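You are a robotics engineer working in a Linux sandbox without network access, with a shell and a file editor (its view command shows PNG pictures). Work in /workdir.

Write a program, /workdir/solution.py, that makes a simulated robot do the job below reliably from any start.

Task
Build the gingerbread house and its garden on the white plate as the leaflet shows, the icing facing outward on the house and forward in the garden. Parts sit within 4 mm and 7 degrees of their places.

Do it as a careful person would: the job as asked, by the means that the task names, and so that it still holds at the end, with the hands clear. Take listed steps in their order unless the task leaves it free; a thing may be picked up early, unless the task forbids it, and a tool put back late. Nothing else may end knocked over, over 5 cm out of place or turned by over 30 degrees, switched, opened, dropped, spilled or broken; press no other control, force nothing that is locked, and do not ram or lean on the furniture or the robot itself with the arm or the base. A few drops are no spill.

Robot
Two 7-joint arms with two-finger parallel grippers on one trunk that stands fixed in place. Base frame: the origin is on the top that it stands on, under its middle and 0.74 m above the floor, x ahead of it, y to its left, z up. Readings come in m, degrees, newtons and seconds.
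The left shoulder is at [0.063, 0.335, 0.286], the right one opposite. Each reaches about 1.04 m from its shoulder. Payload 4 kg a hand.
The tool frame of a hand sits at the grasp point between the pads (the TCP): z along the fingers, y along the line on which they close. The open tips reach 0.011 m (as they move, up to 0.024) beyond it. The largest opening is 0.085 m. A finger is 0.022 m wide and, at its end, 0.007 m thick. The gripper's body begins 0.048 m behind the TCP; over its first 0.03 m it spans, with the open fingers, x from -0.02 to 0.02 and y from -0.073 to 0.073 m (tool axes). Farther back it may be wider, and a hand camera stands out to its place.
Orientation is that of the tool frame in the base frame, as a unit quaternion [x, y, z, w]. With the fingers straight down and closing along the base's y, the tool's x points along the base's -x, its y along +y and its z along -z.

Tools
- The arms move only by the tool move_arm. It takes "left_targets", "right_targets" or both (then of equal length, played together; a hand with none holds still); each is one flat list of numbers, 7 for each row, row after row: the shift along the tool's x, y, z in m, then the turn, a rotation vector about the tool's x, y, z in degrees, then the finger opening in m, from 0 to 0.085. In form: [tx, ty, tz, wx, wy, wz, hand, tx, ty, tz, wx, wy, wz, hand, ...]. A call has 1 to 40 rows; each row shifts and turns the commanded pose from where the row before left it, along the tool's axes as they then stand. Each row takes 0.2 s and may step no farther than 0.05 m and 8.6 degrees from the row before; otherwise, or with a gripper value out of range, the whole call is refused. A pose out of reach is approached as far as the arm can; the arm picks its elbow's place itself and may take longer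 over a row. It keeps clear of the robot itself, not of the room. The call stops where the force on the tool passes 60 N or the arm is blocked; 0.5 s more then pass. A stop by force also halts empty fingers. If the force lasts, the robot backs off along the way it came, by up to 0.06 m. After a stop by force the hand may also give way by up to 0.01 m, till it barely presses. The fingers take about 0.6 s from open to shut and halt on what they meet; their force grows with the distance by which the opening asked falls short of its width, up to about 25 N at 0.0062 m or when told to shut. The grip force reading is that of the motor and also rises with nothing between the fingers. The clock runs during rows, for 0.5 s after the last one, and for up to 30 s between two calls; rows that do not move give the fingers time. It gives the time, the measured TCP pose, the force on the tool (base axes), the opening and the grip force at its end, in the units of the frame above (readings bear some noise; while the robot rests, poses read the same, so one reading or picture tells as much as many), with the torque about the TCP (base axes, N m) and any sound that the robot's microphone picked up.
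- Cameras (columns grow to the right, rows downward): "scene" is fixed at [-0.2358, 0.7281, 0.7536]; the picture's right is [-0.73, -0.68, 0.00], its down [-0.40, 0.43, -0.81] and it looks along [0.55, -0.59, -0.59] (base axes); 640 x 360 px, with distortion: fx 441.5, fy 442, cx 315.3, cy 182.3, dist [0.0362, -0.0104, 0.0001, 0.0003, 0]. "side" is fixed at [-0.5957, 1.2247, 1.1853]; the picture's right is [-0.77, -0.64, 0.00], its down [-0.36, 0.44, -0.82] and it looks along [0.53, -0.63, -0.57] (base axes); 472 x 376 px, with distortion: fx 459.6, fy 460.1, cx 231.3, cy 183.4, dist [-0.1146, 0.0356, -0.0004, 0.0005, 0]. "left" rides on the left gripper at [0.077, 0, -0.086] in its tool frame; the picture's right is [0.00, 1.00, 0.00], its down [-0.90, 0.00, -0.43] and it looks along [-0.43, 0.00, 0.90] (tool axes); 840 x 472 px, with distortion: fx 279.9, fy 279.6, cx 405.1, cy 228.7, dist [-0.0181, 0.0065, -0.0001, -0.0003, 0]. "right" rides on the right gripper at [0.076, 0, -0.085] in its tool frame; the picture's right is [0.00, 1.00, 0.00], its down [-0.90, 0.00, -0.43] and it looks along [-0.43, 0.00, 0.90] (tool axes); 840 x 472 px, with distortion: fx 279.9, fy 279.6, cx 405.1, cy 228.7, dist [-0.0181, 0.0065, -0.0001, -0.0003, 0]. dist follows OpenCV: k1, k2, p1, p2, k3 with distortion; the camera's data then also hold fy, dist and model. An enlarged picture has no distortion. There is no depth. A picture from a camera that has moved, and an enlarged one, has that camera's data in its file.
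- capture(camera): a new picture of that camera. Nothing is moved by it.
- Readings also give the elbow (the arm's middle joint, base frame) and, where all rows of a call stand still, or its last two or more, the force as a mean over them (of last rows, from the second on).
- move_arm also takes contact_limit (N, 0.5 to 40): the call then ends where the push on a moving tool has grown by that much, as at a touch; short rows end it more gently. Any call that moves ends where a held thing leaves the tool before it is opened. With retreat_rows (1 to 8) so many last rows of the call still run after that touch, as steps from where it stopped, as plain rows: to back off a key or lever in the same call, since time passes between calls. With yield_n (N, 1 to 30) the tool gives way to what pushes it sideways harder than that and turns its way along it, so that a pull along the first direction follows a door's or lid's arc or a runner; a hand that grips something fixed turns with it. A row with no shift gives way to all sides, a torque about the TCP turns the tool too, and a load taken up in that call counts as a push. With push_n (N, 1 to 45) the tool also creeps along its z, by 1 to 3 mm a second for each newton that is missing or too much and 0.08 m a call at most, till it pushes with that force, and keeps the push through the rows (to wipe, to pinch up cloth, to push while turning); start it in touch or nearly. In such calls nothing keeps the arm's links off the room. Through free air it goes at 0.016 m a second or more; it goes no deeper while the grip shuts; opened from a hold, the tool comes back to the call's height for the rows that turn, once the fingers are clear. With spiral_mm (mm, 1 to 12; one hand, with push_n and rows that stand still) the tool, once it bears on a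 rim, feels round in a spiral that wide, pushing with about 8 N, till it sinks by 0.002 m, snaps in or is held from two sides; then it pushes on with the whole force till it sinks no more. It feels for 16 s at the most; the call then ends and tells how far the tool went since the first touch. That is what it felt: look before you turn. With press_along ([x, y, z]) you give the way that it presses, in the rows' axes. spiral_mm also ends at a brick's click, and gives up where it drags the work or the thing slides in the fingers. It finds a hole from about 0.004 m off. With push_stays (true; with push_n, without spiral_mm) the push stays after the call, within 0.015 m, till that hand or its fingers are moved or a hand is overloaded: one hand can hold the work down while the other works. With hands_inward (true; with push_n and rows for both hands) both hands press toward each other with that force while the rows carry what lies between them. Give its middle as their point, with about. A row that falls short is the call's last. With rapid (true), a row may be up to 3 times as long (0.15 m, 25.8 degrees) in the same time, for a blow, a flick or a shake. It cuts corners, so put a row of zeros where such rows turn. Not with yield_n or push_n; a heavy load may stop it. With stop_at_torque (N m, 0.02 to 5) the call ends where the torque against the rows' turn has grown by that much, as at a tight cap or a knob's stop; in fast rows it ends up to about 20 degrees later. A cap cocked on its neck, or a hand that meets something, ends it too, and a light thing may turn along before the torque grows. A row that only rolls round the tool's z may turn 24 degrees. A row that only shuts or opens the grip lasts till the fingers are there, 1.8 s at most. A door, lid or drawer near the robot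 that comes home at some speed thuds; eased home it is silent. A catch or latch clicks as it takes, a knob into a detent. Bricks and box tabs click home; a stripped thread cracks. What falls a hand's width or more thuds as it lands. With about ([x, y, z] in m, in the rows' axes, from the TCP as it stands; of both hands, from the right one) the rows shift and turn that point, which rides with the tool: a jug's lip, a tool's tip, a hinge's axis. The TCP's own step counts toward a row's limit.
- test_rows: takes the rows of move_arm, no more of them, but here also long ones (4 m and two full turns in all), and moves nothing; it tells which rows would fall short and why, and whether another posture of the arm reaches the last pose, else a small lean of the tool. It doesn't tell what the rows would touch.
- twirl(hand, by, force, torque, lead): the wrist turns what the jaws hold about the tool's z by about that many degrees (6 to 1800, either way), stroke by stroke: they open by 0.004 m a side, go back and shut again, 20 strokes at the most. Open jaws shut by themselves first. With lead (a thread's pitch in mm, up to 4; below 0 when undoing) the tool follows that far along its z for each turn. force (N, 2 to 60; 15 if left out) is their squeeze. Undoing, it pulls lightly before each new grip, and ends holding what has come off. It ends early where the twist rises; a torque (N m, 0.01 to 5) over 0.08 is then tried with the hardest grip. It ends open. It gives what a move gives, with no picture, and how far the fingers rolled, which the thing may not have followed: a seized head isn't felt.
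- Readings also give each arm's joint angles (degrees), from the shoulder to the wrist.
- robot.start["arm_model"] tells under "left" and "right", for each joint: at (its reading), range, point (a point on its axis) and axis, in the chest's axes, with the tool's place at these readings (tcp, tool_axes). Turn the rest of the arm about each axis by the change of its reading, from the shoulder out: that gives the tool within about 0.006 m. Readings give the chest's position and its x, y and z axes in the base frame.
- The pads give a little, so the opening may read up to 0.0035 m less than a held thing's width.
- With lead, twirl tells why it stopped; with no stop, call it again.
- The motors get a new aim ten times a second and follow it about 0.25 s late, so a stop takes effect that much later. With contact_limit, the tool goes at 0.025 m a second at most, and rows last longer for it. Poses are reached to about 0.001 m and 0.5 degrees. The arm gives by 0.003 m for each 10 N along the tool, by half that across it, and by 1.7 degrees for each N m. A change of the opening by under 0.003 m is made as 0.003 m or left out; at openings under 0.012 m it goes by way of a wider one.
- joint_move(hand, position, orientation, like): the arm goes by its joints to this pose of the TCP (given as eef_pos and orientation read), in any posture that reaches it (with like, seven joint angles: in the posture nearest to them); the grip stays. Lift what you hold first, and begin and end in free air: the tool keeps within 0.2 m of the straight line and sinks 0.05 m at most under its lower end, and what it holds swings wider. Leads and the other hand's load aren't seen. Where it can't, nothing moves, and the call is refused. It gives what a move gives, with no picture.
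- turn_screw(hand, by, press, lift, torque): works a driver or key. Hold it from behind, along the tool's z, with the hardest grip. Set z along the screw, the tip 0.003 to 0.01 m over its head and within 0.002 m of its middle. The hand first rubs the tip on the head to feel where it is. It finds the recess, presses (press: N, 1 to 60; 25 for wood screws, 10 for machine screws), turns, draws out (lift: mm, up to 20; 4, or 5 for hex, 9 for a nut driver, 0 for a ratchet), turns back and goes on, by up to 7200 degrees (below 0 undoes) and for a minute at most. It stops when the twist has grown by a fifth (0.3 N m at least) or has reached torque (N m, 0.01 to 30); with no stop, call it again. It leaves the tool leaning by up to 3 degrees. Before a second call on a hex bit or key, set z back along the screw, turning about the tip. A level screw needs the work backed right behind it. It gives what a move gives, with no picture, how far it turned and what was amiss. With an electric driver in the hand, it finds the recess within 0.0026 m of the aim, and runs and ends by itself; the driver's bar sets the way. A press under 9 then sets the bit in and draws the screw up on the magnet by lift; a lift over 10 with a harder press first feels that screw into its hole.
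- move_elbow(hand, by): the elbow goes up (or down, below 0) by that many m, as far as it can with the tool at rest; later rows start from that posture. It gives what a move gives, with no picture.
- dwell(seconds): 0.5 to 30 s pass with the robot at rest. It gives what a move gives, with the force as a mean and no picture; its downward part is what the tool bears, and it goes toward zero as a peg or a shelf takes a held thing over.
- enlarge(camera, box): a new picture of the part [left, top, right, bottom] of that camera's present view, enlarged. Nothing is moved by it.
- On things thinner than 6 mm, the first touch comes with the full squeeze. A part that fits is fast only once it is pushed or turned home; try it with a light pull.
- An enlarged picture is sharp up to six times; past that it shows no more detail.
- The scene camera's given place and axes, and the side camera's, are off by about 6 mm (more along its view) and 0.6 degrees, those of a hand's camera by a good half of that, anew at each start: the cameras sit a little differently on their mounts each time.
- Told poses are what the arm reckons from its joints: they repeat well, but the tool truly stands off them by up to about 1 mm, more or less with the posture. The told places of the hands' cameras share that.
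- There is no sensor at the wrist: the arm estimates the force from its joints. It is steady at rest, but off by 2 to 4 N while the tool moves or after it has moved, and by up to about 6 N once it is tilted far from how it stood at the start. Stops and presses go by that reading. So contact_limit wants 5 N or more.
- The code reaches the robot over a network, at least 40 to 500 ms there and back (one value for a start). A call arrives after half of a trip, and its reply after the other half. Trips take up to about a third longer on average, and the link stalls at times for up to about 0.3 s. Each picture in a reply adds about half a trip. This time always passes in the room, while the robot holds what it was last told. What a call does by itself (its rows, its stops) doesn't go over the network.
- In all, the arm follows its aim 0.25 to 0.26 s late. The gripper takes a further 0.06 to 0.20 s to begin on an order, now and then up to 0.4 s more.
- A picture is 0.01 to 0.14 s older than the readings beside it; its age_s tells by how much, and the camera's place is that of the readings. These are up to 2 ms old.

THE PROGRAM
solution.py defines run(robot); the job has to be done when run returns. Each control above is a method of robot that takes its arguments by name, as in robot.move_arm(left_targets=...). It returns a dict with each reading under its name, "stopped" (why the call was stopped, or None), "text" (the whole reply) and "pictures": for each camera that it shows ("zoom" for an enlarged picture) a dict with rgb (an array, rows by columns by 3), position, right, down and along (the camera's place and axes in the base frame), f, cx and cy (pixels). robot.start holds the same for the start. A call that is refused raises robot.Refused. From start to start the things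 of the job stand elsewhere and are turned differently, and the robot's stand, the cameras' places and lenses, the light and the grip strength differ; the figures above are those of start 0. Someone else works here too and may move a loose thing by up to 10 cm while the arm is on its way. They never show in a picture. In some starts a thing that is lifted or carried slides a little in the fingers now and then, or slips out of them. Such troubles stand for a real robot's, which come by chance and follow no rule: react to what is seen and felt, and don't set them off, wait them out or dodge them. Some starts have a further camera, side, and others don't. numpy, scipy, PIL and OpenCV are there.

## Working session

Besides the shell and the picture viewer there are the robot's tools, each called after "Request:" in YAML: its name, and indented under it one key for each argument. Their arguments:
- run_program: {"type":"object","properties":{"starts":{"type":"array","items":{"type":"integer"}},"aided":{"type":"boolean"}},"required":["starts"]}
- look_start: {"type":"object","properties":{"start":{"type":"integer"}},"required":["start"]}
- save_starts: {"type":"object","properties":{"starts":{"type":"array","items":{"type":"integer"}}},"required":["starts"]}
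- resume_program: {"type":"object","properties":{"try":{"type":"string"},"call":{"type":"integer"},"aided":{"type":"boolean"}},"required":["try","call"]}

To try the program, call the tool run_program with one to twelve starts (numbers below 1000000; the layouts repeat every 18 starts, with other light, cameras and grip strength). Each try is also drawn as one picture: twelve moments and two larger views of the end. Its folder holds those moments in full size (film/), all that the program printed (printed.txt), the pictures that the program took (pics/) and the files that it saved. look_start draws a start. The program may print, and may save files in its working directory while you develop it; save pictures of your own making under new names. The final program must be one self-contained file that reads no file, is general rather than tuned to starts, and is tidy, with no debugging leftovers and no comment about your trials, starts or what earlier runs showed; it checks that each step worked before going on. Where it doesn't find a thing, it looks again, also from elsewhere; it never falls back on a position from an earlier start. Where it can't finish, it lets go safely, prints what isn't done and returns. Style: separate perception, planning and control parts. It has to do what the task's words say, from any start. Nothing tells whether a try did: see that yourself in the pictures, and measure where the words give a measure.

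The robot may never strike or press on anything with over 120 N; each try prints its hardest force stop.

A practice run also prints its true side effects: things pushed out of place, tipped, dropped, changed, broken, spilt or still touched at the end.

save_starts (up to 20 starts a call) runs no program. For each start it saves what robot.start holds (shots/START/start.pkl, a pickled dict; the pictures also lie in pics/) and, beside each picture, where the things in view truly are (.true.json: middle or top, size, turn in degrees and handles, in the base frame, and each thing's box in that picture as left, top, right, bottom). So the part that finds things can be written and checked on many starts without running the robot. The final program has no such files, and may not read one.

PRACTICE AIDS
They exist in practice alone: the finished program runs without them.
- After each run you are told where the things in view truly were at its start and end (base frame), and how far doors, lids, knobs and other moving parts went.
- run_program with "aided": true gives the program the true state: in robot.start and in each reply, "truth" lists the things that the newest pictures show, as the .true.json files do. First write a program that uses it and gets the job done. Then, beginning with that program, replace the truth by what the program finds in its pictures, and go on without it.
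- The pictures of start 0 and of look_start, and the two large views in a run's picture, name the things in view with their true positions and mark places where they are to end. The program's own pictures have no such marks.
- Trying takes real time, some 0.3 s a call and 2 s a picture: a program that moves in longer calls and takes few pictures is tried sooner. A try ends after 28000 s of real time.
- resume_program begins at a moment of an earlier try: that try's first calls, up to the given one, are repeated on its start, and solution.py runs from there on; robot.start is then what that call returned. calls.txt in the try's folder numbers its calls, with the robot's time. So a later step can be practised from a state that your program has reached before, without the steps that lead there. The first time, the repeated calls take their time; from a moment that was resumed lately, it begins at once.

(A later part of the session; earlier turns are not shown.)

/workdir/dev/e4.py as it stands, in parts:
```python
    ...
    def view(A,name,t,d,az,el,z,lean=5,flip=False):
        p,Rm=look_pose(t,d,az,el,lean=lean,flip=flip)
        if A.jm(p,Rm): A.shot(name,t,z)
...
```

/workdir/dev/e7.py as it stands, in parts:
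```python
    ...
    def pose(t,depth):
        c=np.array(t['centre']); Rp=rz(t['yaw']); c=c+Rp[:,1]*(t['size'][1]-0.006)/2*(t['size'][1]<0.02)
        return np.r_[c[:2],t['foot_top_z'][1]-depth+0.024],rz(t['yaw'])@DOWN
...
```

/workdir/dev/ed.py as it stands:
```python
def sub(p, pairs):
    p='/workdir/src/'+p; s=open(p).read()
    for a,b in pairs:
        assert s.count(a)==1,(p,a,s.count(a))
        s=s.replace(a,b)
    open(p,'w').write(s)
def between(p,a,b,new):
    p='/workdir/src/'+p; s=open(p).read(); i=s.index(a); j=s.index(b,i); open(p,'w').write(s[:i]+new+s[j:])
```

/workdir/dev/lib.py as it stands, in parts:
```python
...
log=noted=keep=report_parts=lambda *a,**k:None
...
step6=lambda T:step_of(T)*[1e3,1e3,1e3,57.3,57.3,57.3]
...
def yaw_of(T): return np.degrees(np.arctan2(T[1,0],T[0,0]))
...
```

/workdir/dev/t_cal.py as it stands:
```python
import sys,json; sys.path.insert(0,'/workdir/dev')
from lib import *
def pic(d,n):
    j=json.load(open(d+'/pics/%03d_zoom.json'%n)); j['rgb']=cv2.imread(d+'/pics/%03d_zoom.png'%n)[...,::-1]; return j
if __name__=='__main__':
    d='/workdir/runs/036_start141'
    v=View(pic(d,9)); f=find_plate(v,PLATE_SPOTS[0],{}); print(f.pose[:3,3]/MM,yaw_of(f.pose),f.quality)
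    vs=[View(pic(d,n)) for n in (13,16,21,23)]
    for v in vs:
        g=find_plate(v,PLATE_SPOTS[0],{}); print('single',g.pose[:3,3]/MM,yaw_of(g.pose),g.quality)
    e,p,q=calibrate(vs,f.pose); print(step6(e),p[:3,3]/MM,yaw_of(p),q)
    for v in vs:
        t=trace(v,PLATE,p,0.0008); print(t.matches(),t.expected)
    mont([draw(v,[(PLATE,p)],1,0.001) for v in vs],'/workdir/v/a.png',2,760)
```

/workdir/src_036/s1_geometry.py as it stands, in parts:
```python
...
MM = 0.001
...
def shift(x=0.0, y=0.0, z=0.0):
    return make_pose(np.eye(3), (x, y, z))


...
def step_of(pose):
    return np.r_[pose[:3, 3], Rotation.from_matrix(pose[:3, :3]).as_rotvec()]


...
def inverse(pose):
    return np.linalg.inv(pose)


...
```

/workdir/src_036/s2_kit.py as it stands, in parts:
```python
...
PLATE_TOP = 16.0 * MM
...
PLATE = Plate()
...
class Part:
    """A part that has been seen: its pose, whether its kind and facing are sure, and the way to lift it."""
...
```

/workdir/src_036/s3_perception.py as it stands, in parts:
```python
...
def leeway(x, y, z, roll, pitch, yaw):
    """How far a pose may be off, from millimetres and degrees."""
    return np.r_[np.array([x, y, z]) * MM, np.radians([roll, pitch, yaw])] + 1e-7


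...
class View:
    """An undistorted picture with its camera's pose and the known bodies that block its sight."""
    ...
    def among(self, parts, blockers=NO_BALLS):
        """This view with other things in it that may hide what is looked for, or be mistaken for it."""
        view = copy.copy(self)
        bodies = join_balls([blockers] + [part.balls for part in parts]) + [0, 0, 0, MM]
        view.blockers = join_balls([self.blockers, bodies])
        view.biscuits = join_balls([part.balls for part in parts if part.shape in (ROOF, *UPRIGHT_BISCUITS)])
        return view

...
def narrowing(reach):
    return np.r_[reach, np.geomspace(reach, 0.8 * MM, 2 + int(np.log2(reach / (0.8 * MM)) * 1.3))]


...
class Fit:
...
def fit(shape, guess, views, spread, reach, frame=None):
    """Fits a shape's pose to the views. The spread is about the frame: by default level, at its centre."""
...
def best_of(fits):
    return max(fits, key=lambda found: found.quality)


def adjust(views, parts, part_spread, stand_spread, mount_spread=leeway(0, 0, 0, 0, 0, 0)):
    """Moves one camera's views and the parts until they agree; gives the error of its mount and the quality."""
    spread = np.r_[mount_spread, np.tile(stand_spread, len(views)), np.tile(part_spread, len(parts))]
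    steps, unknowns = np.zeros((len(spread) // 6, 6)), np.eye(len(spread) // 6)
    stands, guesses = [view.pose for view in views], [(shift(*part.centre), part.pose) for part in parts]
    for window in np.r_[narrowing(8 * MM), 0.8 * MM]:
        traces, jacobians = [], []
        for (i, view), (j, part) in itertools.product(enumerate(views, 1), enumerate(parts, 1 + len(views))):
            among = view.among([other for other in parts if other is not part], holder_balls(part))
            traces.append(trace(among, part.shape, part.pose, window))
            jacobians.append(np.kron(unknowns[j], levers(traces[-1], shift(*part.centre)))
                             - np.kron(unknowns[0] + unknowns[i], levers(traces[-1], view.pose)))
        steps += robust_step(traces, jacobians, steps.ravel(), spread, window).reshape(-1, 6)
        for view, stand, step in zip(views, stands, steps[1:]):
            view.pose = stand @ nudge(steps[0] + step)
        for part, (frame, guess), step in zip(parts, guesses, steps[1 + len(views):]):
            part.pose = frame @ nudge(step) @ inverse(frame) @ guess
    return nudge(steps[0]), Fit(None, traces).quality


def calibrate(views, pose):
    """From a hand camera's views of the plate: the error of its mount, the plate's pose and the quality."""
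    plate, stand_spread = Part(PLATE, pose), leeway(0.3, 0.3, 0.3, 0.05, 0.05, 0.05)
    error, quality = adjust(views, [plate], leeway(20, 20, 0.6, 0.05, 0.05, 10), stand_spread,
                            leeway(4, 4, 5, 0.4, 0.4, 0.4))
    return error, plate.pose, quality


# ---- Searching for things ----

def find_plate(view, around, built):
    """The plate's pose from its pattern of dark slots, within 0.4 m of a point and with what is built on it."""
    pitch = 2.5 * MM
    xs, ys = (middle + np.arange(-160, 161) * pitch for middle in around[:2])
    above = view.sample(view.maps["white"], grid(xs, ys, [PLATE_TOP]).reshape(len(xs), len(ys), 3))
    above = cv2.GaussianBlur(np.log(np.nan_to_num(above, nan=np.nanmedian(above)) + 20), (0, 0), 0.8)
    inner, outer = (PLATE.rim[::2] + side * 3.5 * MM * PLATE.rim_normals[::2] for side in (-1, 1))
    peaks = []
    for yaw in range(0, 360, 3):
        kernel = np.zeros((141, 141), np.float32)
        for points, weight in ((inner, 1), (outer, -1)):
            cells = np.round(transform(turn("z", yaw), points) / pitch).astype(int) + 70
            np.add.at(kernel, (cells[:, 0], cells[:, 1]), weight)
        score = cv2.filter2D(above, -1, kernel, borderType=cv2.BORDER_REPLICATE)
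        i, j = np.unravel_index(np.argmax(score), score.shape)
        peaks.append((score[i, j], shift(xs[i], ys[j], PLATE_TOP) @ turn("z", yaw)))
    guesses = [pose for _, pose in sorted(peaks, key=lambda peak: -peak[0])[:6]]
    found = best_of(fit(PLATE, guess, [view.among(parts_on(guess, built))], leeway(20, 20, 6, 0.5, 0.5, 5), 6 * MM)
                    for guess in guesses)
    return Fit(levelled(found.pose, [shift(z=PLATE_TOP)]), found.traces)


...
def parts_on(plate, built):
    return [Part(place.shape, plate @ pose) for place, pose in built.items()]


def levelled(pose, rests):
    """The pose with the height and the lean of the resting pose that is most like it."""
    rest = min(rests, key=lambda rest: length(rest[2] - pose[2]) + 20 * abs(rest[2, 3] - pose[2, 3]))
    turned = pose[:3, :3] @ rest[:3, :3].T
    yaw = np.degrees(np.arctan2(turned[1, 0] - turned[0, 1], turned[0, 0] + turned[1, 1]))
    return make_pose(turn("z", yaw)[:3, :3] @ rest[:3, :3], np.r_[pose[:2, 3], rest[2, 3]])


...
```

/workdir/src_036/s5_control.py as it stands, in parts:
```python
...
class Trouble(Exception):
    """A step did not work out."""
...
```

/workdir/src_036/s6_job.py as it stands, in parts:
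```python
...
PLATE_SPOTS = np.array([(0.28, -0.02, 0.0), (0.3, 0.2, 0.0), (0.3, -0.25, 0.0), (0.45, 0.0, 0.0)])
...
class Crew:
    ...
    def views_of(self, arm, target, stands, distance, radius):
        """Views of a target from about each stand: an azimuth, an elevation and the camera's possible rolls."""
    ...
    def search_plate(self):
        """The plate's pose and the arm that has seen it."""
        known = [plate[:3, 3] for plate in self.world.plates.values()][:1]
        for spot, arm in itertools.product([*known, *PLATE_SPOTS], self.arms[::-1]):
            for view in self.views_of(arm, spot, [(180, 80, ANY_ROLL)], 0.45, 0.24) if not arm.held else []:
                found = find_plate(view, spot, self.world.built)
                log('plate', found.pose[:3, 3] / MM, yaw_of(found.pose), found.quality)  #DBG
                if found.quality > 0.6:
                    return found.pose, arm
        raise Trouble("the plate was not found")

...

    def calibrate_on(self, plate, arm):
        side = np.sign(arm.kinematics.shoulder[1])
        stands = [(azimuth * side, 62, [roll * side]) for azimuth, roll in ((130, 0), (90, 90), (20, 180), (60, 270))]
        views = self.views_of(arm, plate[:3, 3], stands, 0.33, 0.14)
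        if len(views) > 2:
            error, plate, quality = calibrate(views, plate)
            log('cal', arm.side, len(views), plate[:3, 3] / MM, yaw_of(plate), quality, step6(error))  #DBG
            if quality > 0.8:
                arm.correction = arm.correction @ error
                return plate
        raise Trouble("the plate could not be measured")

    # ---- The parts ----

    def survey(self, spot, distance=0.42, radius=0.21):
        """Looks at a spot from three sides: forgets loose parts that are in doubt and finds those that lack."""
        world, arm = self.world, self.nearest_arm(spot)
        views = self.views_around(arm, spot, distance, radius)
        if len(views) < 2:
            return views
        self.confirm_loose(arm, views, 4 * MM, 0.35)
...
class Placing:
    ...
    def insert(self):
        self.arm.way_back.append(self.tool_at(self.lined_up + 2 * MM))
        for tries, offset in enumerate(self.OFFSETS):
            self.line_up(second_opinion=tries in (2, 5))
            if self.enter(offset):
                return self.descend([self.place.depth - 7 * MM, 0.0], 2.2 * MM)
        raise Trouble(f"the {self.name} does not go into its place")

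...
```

View /workdir/v/a.png

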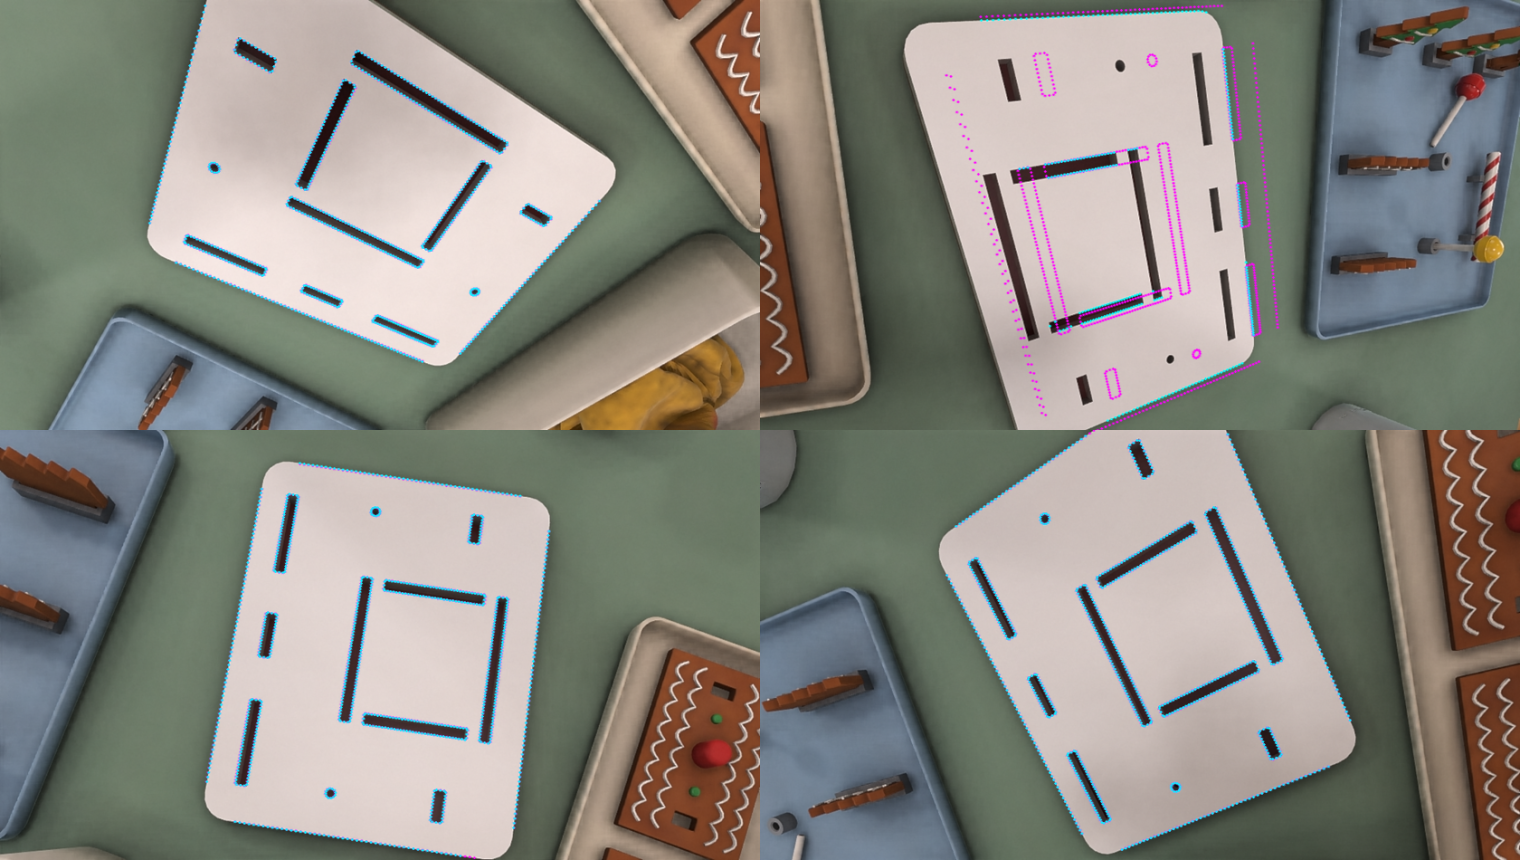

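```bash
cd /workdir/dev && python3 - <<'EOF'
from ed import *
sub('s3_perception.py',[("""def adjust(views, parts, part_spread, stand_spread, mount_spread=leeway(0, 0, 0, 0, 0, 0)):
    \"\"\"Moves one camera's views and the parts until they agree; gives the error of its mount and the quality.\"\"\"
""","""def adjust(views, parts, part_spread, stand_spread, mount_spread=leeway(0, 0, 0, 0, 0, 0), hints=()):
    \"\"\"Moves one camera's views and the parts until they agree; gives the error of its mount and the quality.

    Hints are the poses at which the views are tried first.
    \"\"\"
"""),
("""    for window in np.r_[narrowing(8 * MM), 0.8 * MM]:
""","""    for i, (view, hint) in enumerate(zip(views, hints), 1):
        steps[i], view.pose = step_of(inverse(view.pose) @ hint), hint
    for window in np.r_[narrowing(8 * MM), 0.8 * MM]:
"""),
("""    \"\"\"From a hand camera's views of the plate: the error of its mount, the plate's pose and the quality.\"\"\"
    plate, stand_spread = Part(PLATE, pose), leeway(0.3, 0.3, 0.3, 0.05, 0.05, 0.05)
    error, quality = adjust(views, [plate], leeway(20, 20, 0.6, 0.05, 0.05, 10), stand_spread,
                            leeway(4, 4, 5, 0.4, 0.4, 0.4))
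""","""    \"\"\"From a hand camera's views of the plate: the error of its mount, the plate's pose and the quality.

    As the views may disagree by more than a slot's width, the plate is first sought in each by itself.
    \"\"\"
    plate, stand_spread = Part(PLATE, pose), leeway(0.3, 0.3, 0.3, 0.05, 0.05, 0.05)
    hints = [pose @ inverse(find_plate(view, pose[:3, 3], {}).pose) @ view.pose for view in views]
    error, quality = adjust(views, [plate], leeway(20, 20, 0.6, 0.05, 0.05, 10), stand_spread,
                            leeway(4, 4, 5, 0.4, 0.4, 0.4), hints)
"""),
("""    found = best_of(fit(PLATE, guess, [view.among(parts_on(guess, built))], leeway(20, 20, 6, 0.5, 0.5, 5), 6 * MM)
                    for guess in guesses)
    return Fit(levelled(found.pose, [shift(z=PLATE_TOP)]), found.traces)
""","""    return best_of(fit(PLATE, guess, [view.among(parts_on(guess, built))], leeway(20, 20, 6, 0.5, 0.5, 5), 6 * MM)
                   for guess in guesses)
""")])
sub('s6_job.py',[("""                    return found.pose, arm
""","""                    return levelled(found.pose, [shift(z=PLATE_TOP)]), arm
""")])
between('s6_job.py',"    def calibrate_on(self, plate, arm):","    # ---- The parts ----",'''    def calibrate_on(self, guess, arm):
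        """Measures the plate and a camera's mount from four stands, and from others if these don't agree."""
        side = np.sign(arm.kinematics.shoulder[1])
        for swing, elevation in ((0, 62), (-20, 68), (20, 56)):
            stands = [((azimuth + swing) * side, elevation, [roll * side])
                      for azimuth, roll in ((130, 0), (90, 90), (20, 180), (60, 270))]
            views = self.views_of(arm, guess[:3, 3], stands, 0.33, 0.14)
            if len(views) > 2:
                error, plate, quality = calibrate(views, guess)
                log('cal', arm.side, len(views), plate[:3, 3] / MM, yaw_of(plate), quality, step6(error))  #DBG
                if quality > 0.86:
                    arm.correction = arm.correction @ error
                    return plate
        raise Trouble("the plate could not be measured")

''')
EOF
cd /workdir && cat > dev/t_cal2.py <<'EOF'
import sys,json,glob,re,time; sys.path.insert(0,'/workdir/dev')
from lib import *
from t_cal import pic
for d in sys.argv[1:]:
    ns=sorted(int(f.split('/')[-1][:3]) for f in glob.glob(d+'/pics/0*_zoom.json'))[:9]
    t0=time.time(); f=find_plate(View(pic(d,ns[0])),PLATE_SPOTS[0],{}); g=levelled(f.pose,[shift(z=PLATE_TOP)])
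    out=[]
    for grp in (ns[1:5],ns[5:9]):
        if d.endswith('141') and grp[0]>30: continue
        e,p,q=calibrate([View(pic(d,n)) for n in grp],g)
        pl=Part(PLATE,g); e0,q0=adjust([View(pic(d,n)) for n in grp],[pl],leeway(20,20,.6,.05,.05,10),leeway(.3,.3,.3,.05,.05,.05),leeway(4,4,5,.4,.4,.4))
        out.append('q %.3f (old %.3f) p %s e %s diff %.2f'%(q,q0,p[:3,3]/MM,step6(e)[:3],abs(step6(inverse(e0)@e)).max()))
    print(d[-3:],' | '.join(out),flush=True)
EOF
python3 dev/t_cal2.py runs/036_start1{41,37,38,39,40,42,43,44,45,46,47,48}
```

```text
141 q 0.989 (old 0.782) p [277.72 -76.53  16.04] e [ 3.03 -4.56 -0.58] diff 7.87
137 q 0.989 (old 0.989) p [211.68 -50.1   16.06] e [ 3.52 -2.09 -8.94] diff 0.00 | q 0.992 (old 0.992) p [210.78 -48.67  15.86] e [0.78 1.46 1.35] diff 0.00
138 q 0.992 (old 0.992) p [325.34 -40.14  16.04] e [-1.16  4.35 -5.59] diff 0.00 | q 1.000 (old 1.000) p [324.15 -39.66  15.78] e [-2.47  1.71  1.41] diff 0.00
139 q 0.989 (old 0.989) p [269.79 -58.92  16.24] e [-1.66 -0.74 -0.65] diff 0.00 | q 1.000 (old 1.000) p [269.67 -58.96  15.63] e [ 2.79  2.21 -0.54] diff 0.00
140 q 0.982 (old 0.982) p [249.1  -52.09  16.13] e [ 1.37 -2.4  -2.3 ] diff 0.00 | q 0.989 (old 0.989) p [249.17 -52.35  15.38] e [-1.02  1.34  0.51] diff 0.00
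142 q 1.000 (old 1.000) p [265.8   11.99  16.2 ] e [-0.49 -1.32 -4.44] diff 0.00 | q 1.000 (old 1.000) p [265.4   10.95  15.76] e [-3.   -1.89  2.44] diff 0.00
143 q 0.979 (old 0.979) p [268.24  17.37  16.22] e [ 4.84 -1.8  -4.76] diff 0.00 | q 0.981 (old 0.981) p [267.81  17.13  15.73] e [3.05 1.98 2.58] diff 0.00
144 q 0.989 (old 0.989) p [184.19 -12.24  16.12] e [-1.79 -3.68  4.87] diff 0.00 | q 0.989 (old 0.989) p [184.17 -13.05  15.85] e [0.8  1.44 1.32] diff 0.00
145 q 0.989 (old 0.989) p [282.71 -33.43  16.07] e [1.31 0.16 0.53] diff 0.00 | q 0.994 (old 0.994) p [283.17 -33.35  15.73] e [1.88 4.06 4.88] diff 0.00
146 q 1.000 (old 1.000) p [261.4   -7.6   16.15] e [ 0.   -0.7   4.23] diff 0.00 | q 1.000 (old 1.000) p [262.01  -6.57  15.68] e [-0.32 -3.04 -3.96] diff 0.00
147 q 1.000 (old 1.000) p [267.72  20.71  16.2 ] e [-0.09  2.72 -0.34] diff 0.00 | q 0.979 (old 0.979) p [267.96  21.49  16.39] e [ 0.04 -0.37 -5.15] diff 0.00
148 q 1.000 (old 1.000) p [308.25 -18.78  16.02] e [-0.3   3.86  4.24] diff 0.00 | q 0.993 (old 0.993) p [309.57 -17.96  15.83] e [1.4  1.14 1.45] diff 0.00
```

View /workdir/runs/036_start147/film.png

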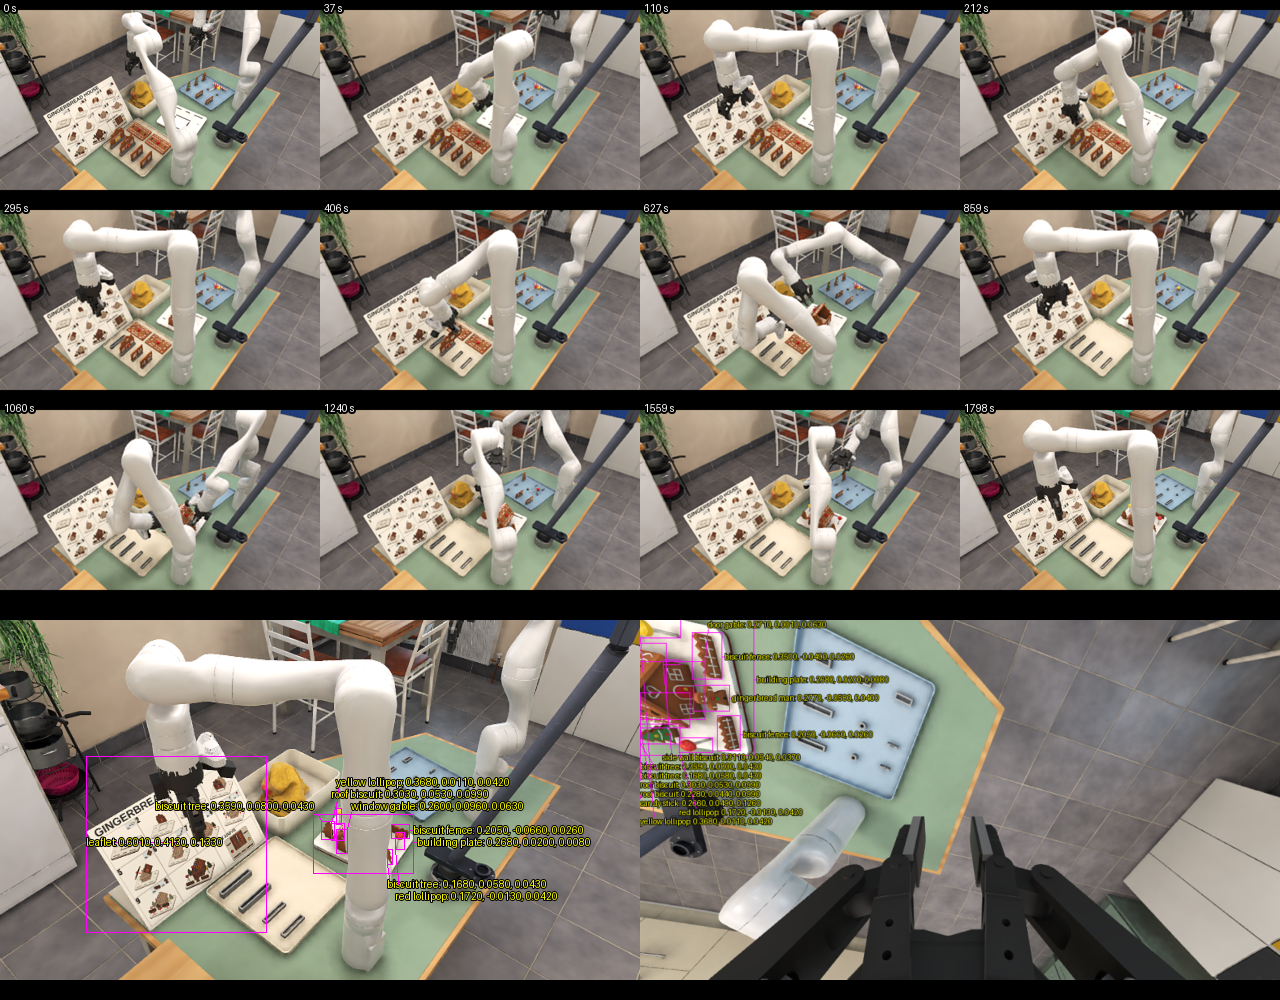

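```bash
cd /workdir; ls; ls runs | tail -20; diff -rq src src_036; cat runs/036_start147/printed.txt
```

```text
dev
pics
runs
shots
solution.py
src
src_018
src_024
src_025
src_026
src_027
src_033
src_034
src_036
src_v1
start0
v
035_start111
035_start119
035_start123
035_start125
035_start133
035_start134
035_start135
035_start136
036_start137
036_start138
036_start139
036_start140
036_start141
036_start142
036_start143
036_start144
036_start145
036_start146
036_start147
036_start148
Files src/s3_perception.py and src_036/s3_perception.py differ
Files src/s6_job.py and src_036/s6_job.py differ
Setback: the tree slipped out of the fingers
Setback: the tree slipped out of the fingers
The house and its garden are built.
```

```bash
cd /workdir; diff src/s3_perception.py src_036/s3_perception.py; diff src/s6_job.py src_036/s6_job.py; wc -l runs/036_start147/calls.txt; ls runs/036_start147/ runs/036_start147/pics | head -150 | tr '\n' ' '
```

```text
208,212c208,209
< def adjust(views, parts, part_spread, stand_spread, mount_spread=leeway(0, 0, 0, 0, 0, 0), hints=()):
<     """Moves one camera's views and the parts until they agree; gives the error of its mount and the quality.
< 
<     Hints are the poses at which the views are tried first.
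<     """
---
> def adjust(views, parts, part_spread, stand_spread, mount_spread=leeway(0, 0, 0, 0, 0, 0)):
>     """Moves one camera's views and the parts until they agree; gives the error of its mount and the quality."""
216,217d212
<     for i, (view, hint) in enumerate(zip(views, hints), 1):
<         steps[i], view.pose = step_of(inverse(view.pose) @ hint), hint
234,237c229
<     """From a hand camera's views of the plate: the error of its mount, the plate's pose and the quality.
< 
<     As the views may disagree by more than a slot's width, the plate is first sought in each by itself.
<     """
---
>     """From a hand camera's views of the plate: the error of its mount, the plate's pose and the quality."""
239d230
<     hints = [pose @ inverse(find_plate(view, pose[:3, 3], {}).pose) @ view.pose for view in views]
241c232
<                             leeway(4, 4, 5, 0.4, 0.4, 0.4), hints)
---
>                             leeway(4, 4, 5, 0.4, 0.4, 0.4))
264,265c255,257
<     return best_of(fit(PLATE, guess, [view.among(parts_on(guess, built))], leeway(20, 20, 6, 0.5, 0.5, 5), 6 * MM)
<                    for guess in guesses)
---
>     found = best_of(fit(PLATE, guess, [view.among(parts_on(guess, built))], leeway(20, 20, 6, 0.5, 0.5, 5), 6 * MM)
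>                     for guess in guesses)
>     return Fit(levelled(found.pose, [shift(z=PLATE_TOP)]), found.traces)
87c87
<                     return levelled(found.pose, [shift(z=PLATE_TOP)]), arm
---
>                     return found.pose, arm
100,101c100
<     def calibrate_on(self, guess, arm):
<         """Measures the plate and a camera's mount from four stands, and from others if these don't agree."""
---
>     def calibrate_on(self, plate, arm):
103,112c102,109
<         for swing, elevation in ((0, 62), (-20, 68), (20, 56)):
<             stands = [((azimuth + swing) * side, elevation, [roll * side])
<                       for azimuth, roll in ((130, 0), (90, 90), (20, 180), (60, 270))]
<             views = self.views_of(arm, guess[:3, 3], stands, 0.33, 0.14)
<             if len(views) > 2:
<                 error, plate, quality = calibrate(views, guess)
<                 log('cal', arm.side, len(views), plate[:3, 3] / MM, yaw_of(plate), quality, step6(error))  #DBG
<                 if quality > 0.86:
<                     arm.correction = arm.correction @ error
<                     return plate
---
>         stands = [(azimuth * side, 62, [roll * side]) for azimuth, roll in ((130, 0), (90, 90), (20, 180), (60, 270))]
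>         views = self.views_of(arm, plate[:3, 3], stands, 0.33, 0.14)
>         if len(views) > 2:
>             error, plate, quality = calibrate(views, plate)
>             log('cal', arm.side, len(views), plate[:3, 3] / MM, yaw_of(plate), quality, step6(error))  #DBG
>             if quality > 0.8:
>                 arm.correction = arm.correction @ error
>                 return plate
917 runs/036_start147/calls.txt
runs/036_start147/: calls.txt film film.png pics printed.txt solution.py  runs/036_start147/pics: 000_left.json 000_left.png 000_right.json 000_right.png 000_scene.json 000_scene.png 000_side.json 000_side.png 014_zoom.json 014_zoom.png 018_zoom.json 018_zoom.png 022_zoom.json 022_zoom.png 026_zoom.json 026_zoom.png 029_zoom.json 029_zoom.png 036_zoom.json 036_zoom.png 039_zoom.json 039_zoom.png 044_zoom.json 044_zoom.png 047_zoom.json 047_zoom.png 052_zoom.json 052_zoom.png 054_zoom.json 054_zoom.png 057_zoom.json 057_zoom.png 064_zoom.json 064_zoom.png 066_zoom.json 066_zoom.png 068_zoom.json 068_zoom.png 075_zoom.json 075_zoom.png 077_zoom.json 077_zoom.png 094_zoom.json 094_zoom.png 095_zoom.json 095_zoom.png 099_zoom.json 099_zoom.png 100_zoom.json 100_zoom.png 103_zoom.json 103_zoom.png 104_zoom.json 104_zoom.png 108_zoom.json 108_zoom.png 109_zoom.json 109_zoom.png 112_zoom.json 112_zoom.png 113_zoom.json 113_zoom.png 118_zoom.json 118_zoom.png 119_zoom.json 119_zoom.png 124_zoom.json 124_zoom.png 125_zoom.json 125_zoom.png 137_zoom.json 137_zoom.png 139_zoom.json 139_zoom.png 156_zoom.json 156_zoom.png 157_zoom.json 157_zoom.png 160_zoom.json 160_zoom.png 161_zoom.json 161_zoom.png 165_zoom.json 165_zoom.png 166_zoom.json 166_zoom.png 170_zoom.json 170_zoom.png 171_zoom.json 171_zoom.png 176_zoom.json 176_zoom.png 177_zoom.json 177_zoom.png 186_zoom.json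 186_zoom.png 188_zoom.json 188_zoom.png 209_zoom.json 209_zoom.png 210_zoom.json 210_zoom.png 214_zoom.json 214_zoom.png 215_zoom.json 215_zoom.png 218_zoom.json 218_zoom.png 219_zoom.json 219_zoom.png 223_zoom.json 223_zoom.png 224_zoom.json 224_zoom.png 229_zoom.json 229_zoom.png 230_zoom.json 230_zoom.png 239_zoom.json 239_zoom.png 241_zoom.json 241_zoom.png 258_zoom.json 258_zoom.png 259_zoom.json 259_zoom.png 263_zoom.json 263_zoom.png 264_zoom.json 264_zoom.png 267_zoom.json 267_zoom.png 268_zoom.json 268_zoom.png 272_zoom.json 272_zoom.png 273_zoom.json 273_zoom.png 276_zoom.json 276_zoom.png 277_zoom.json 
```

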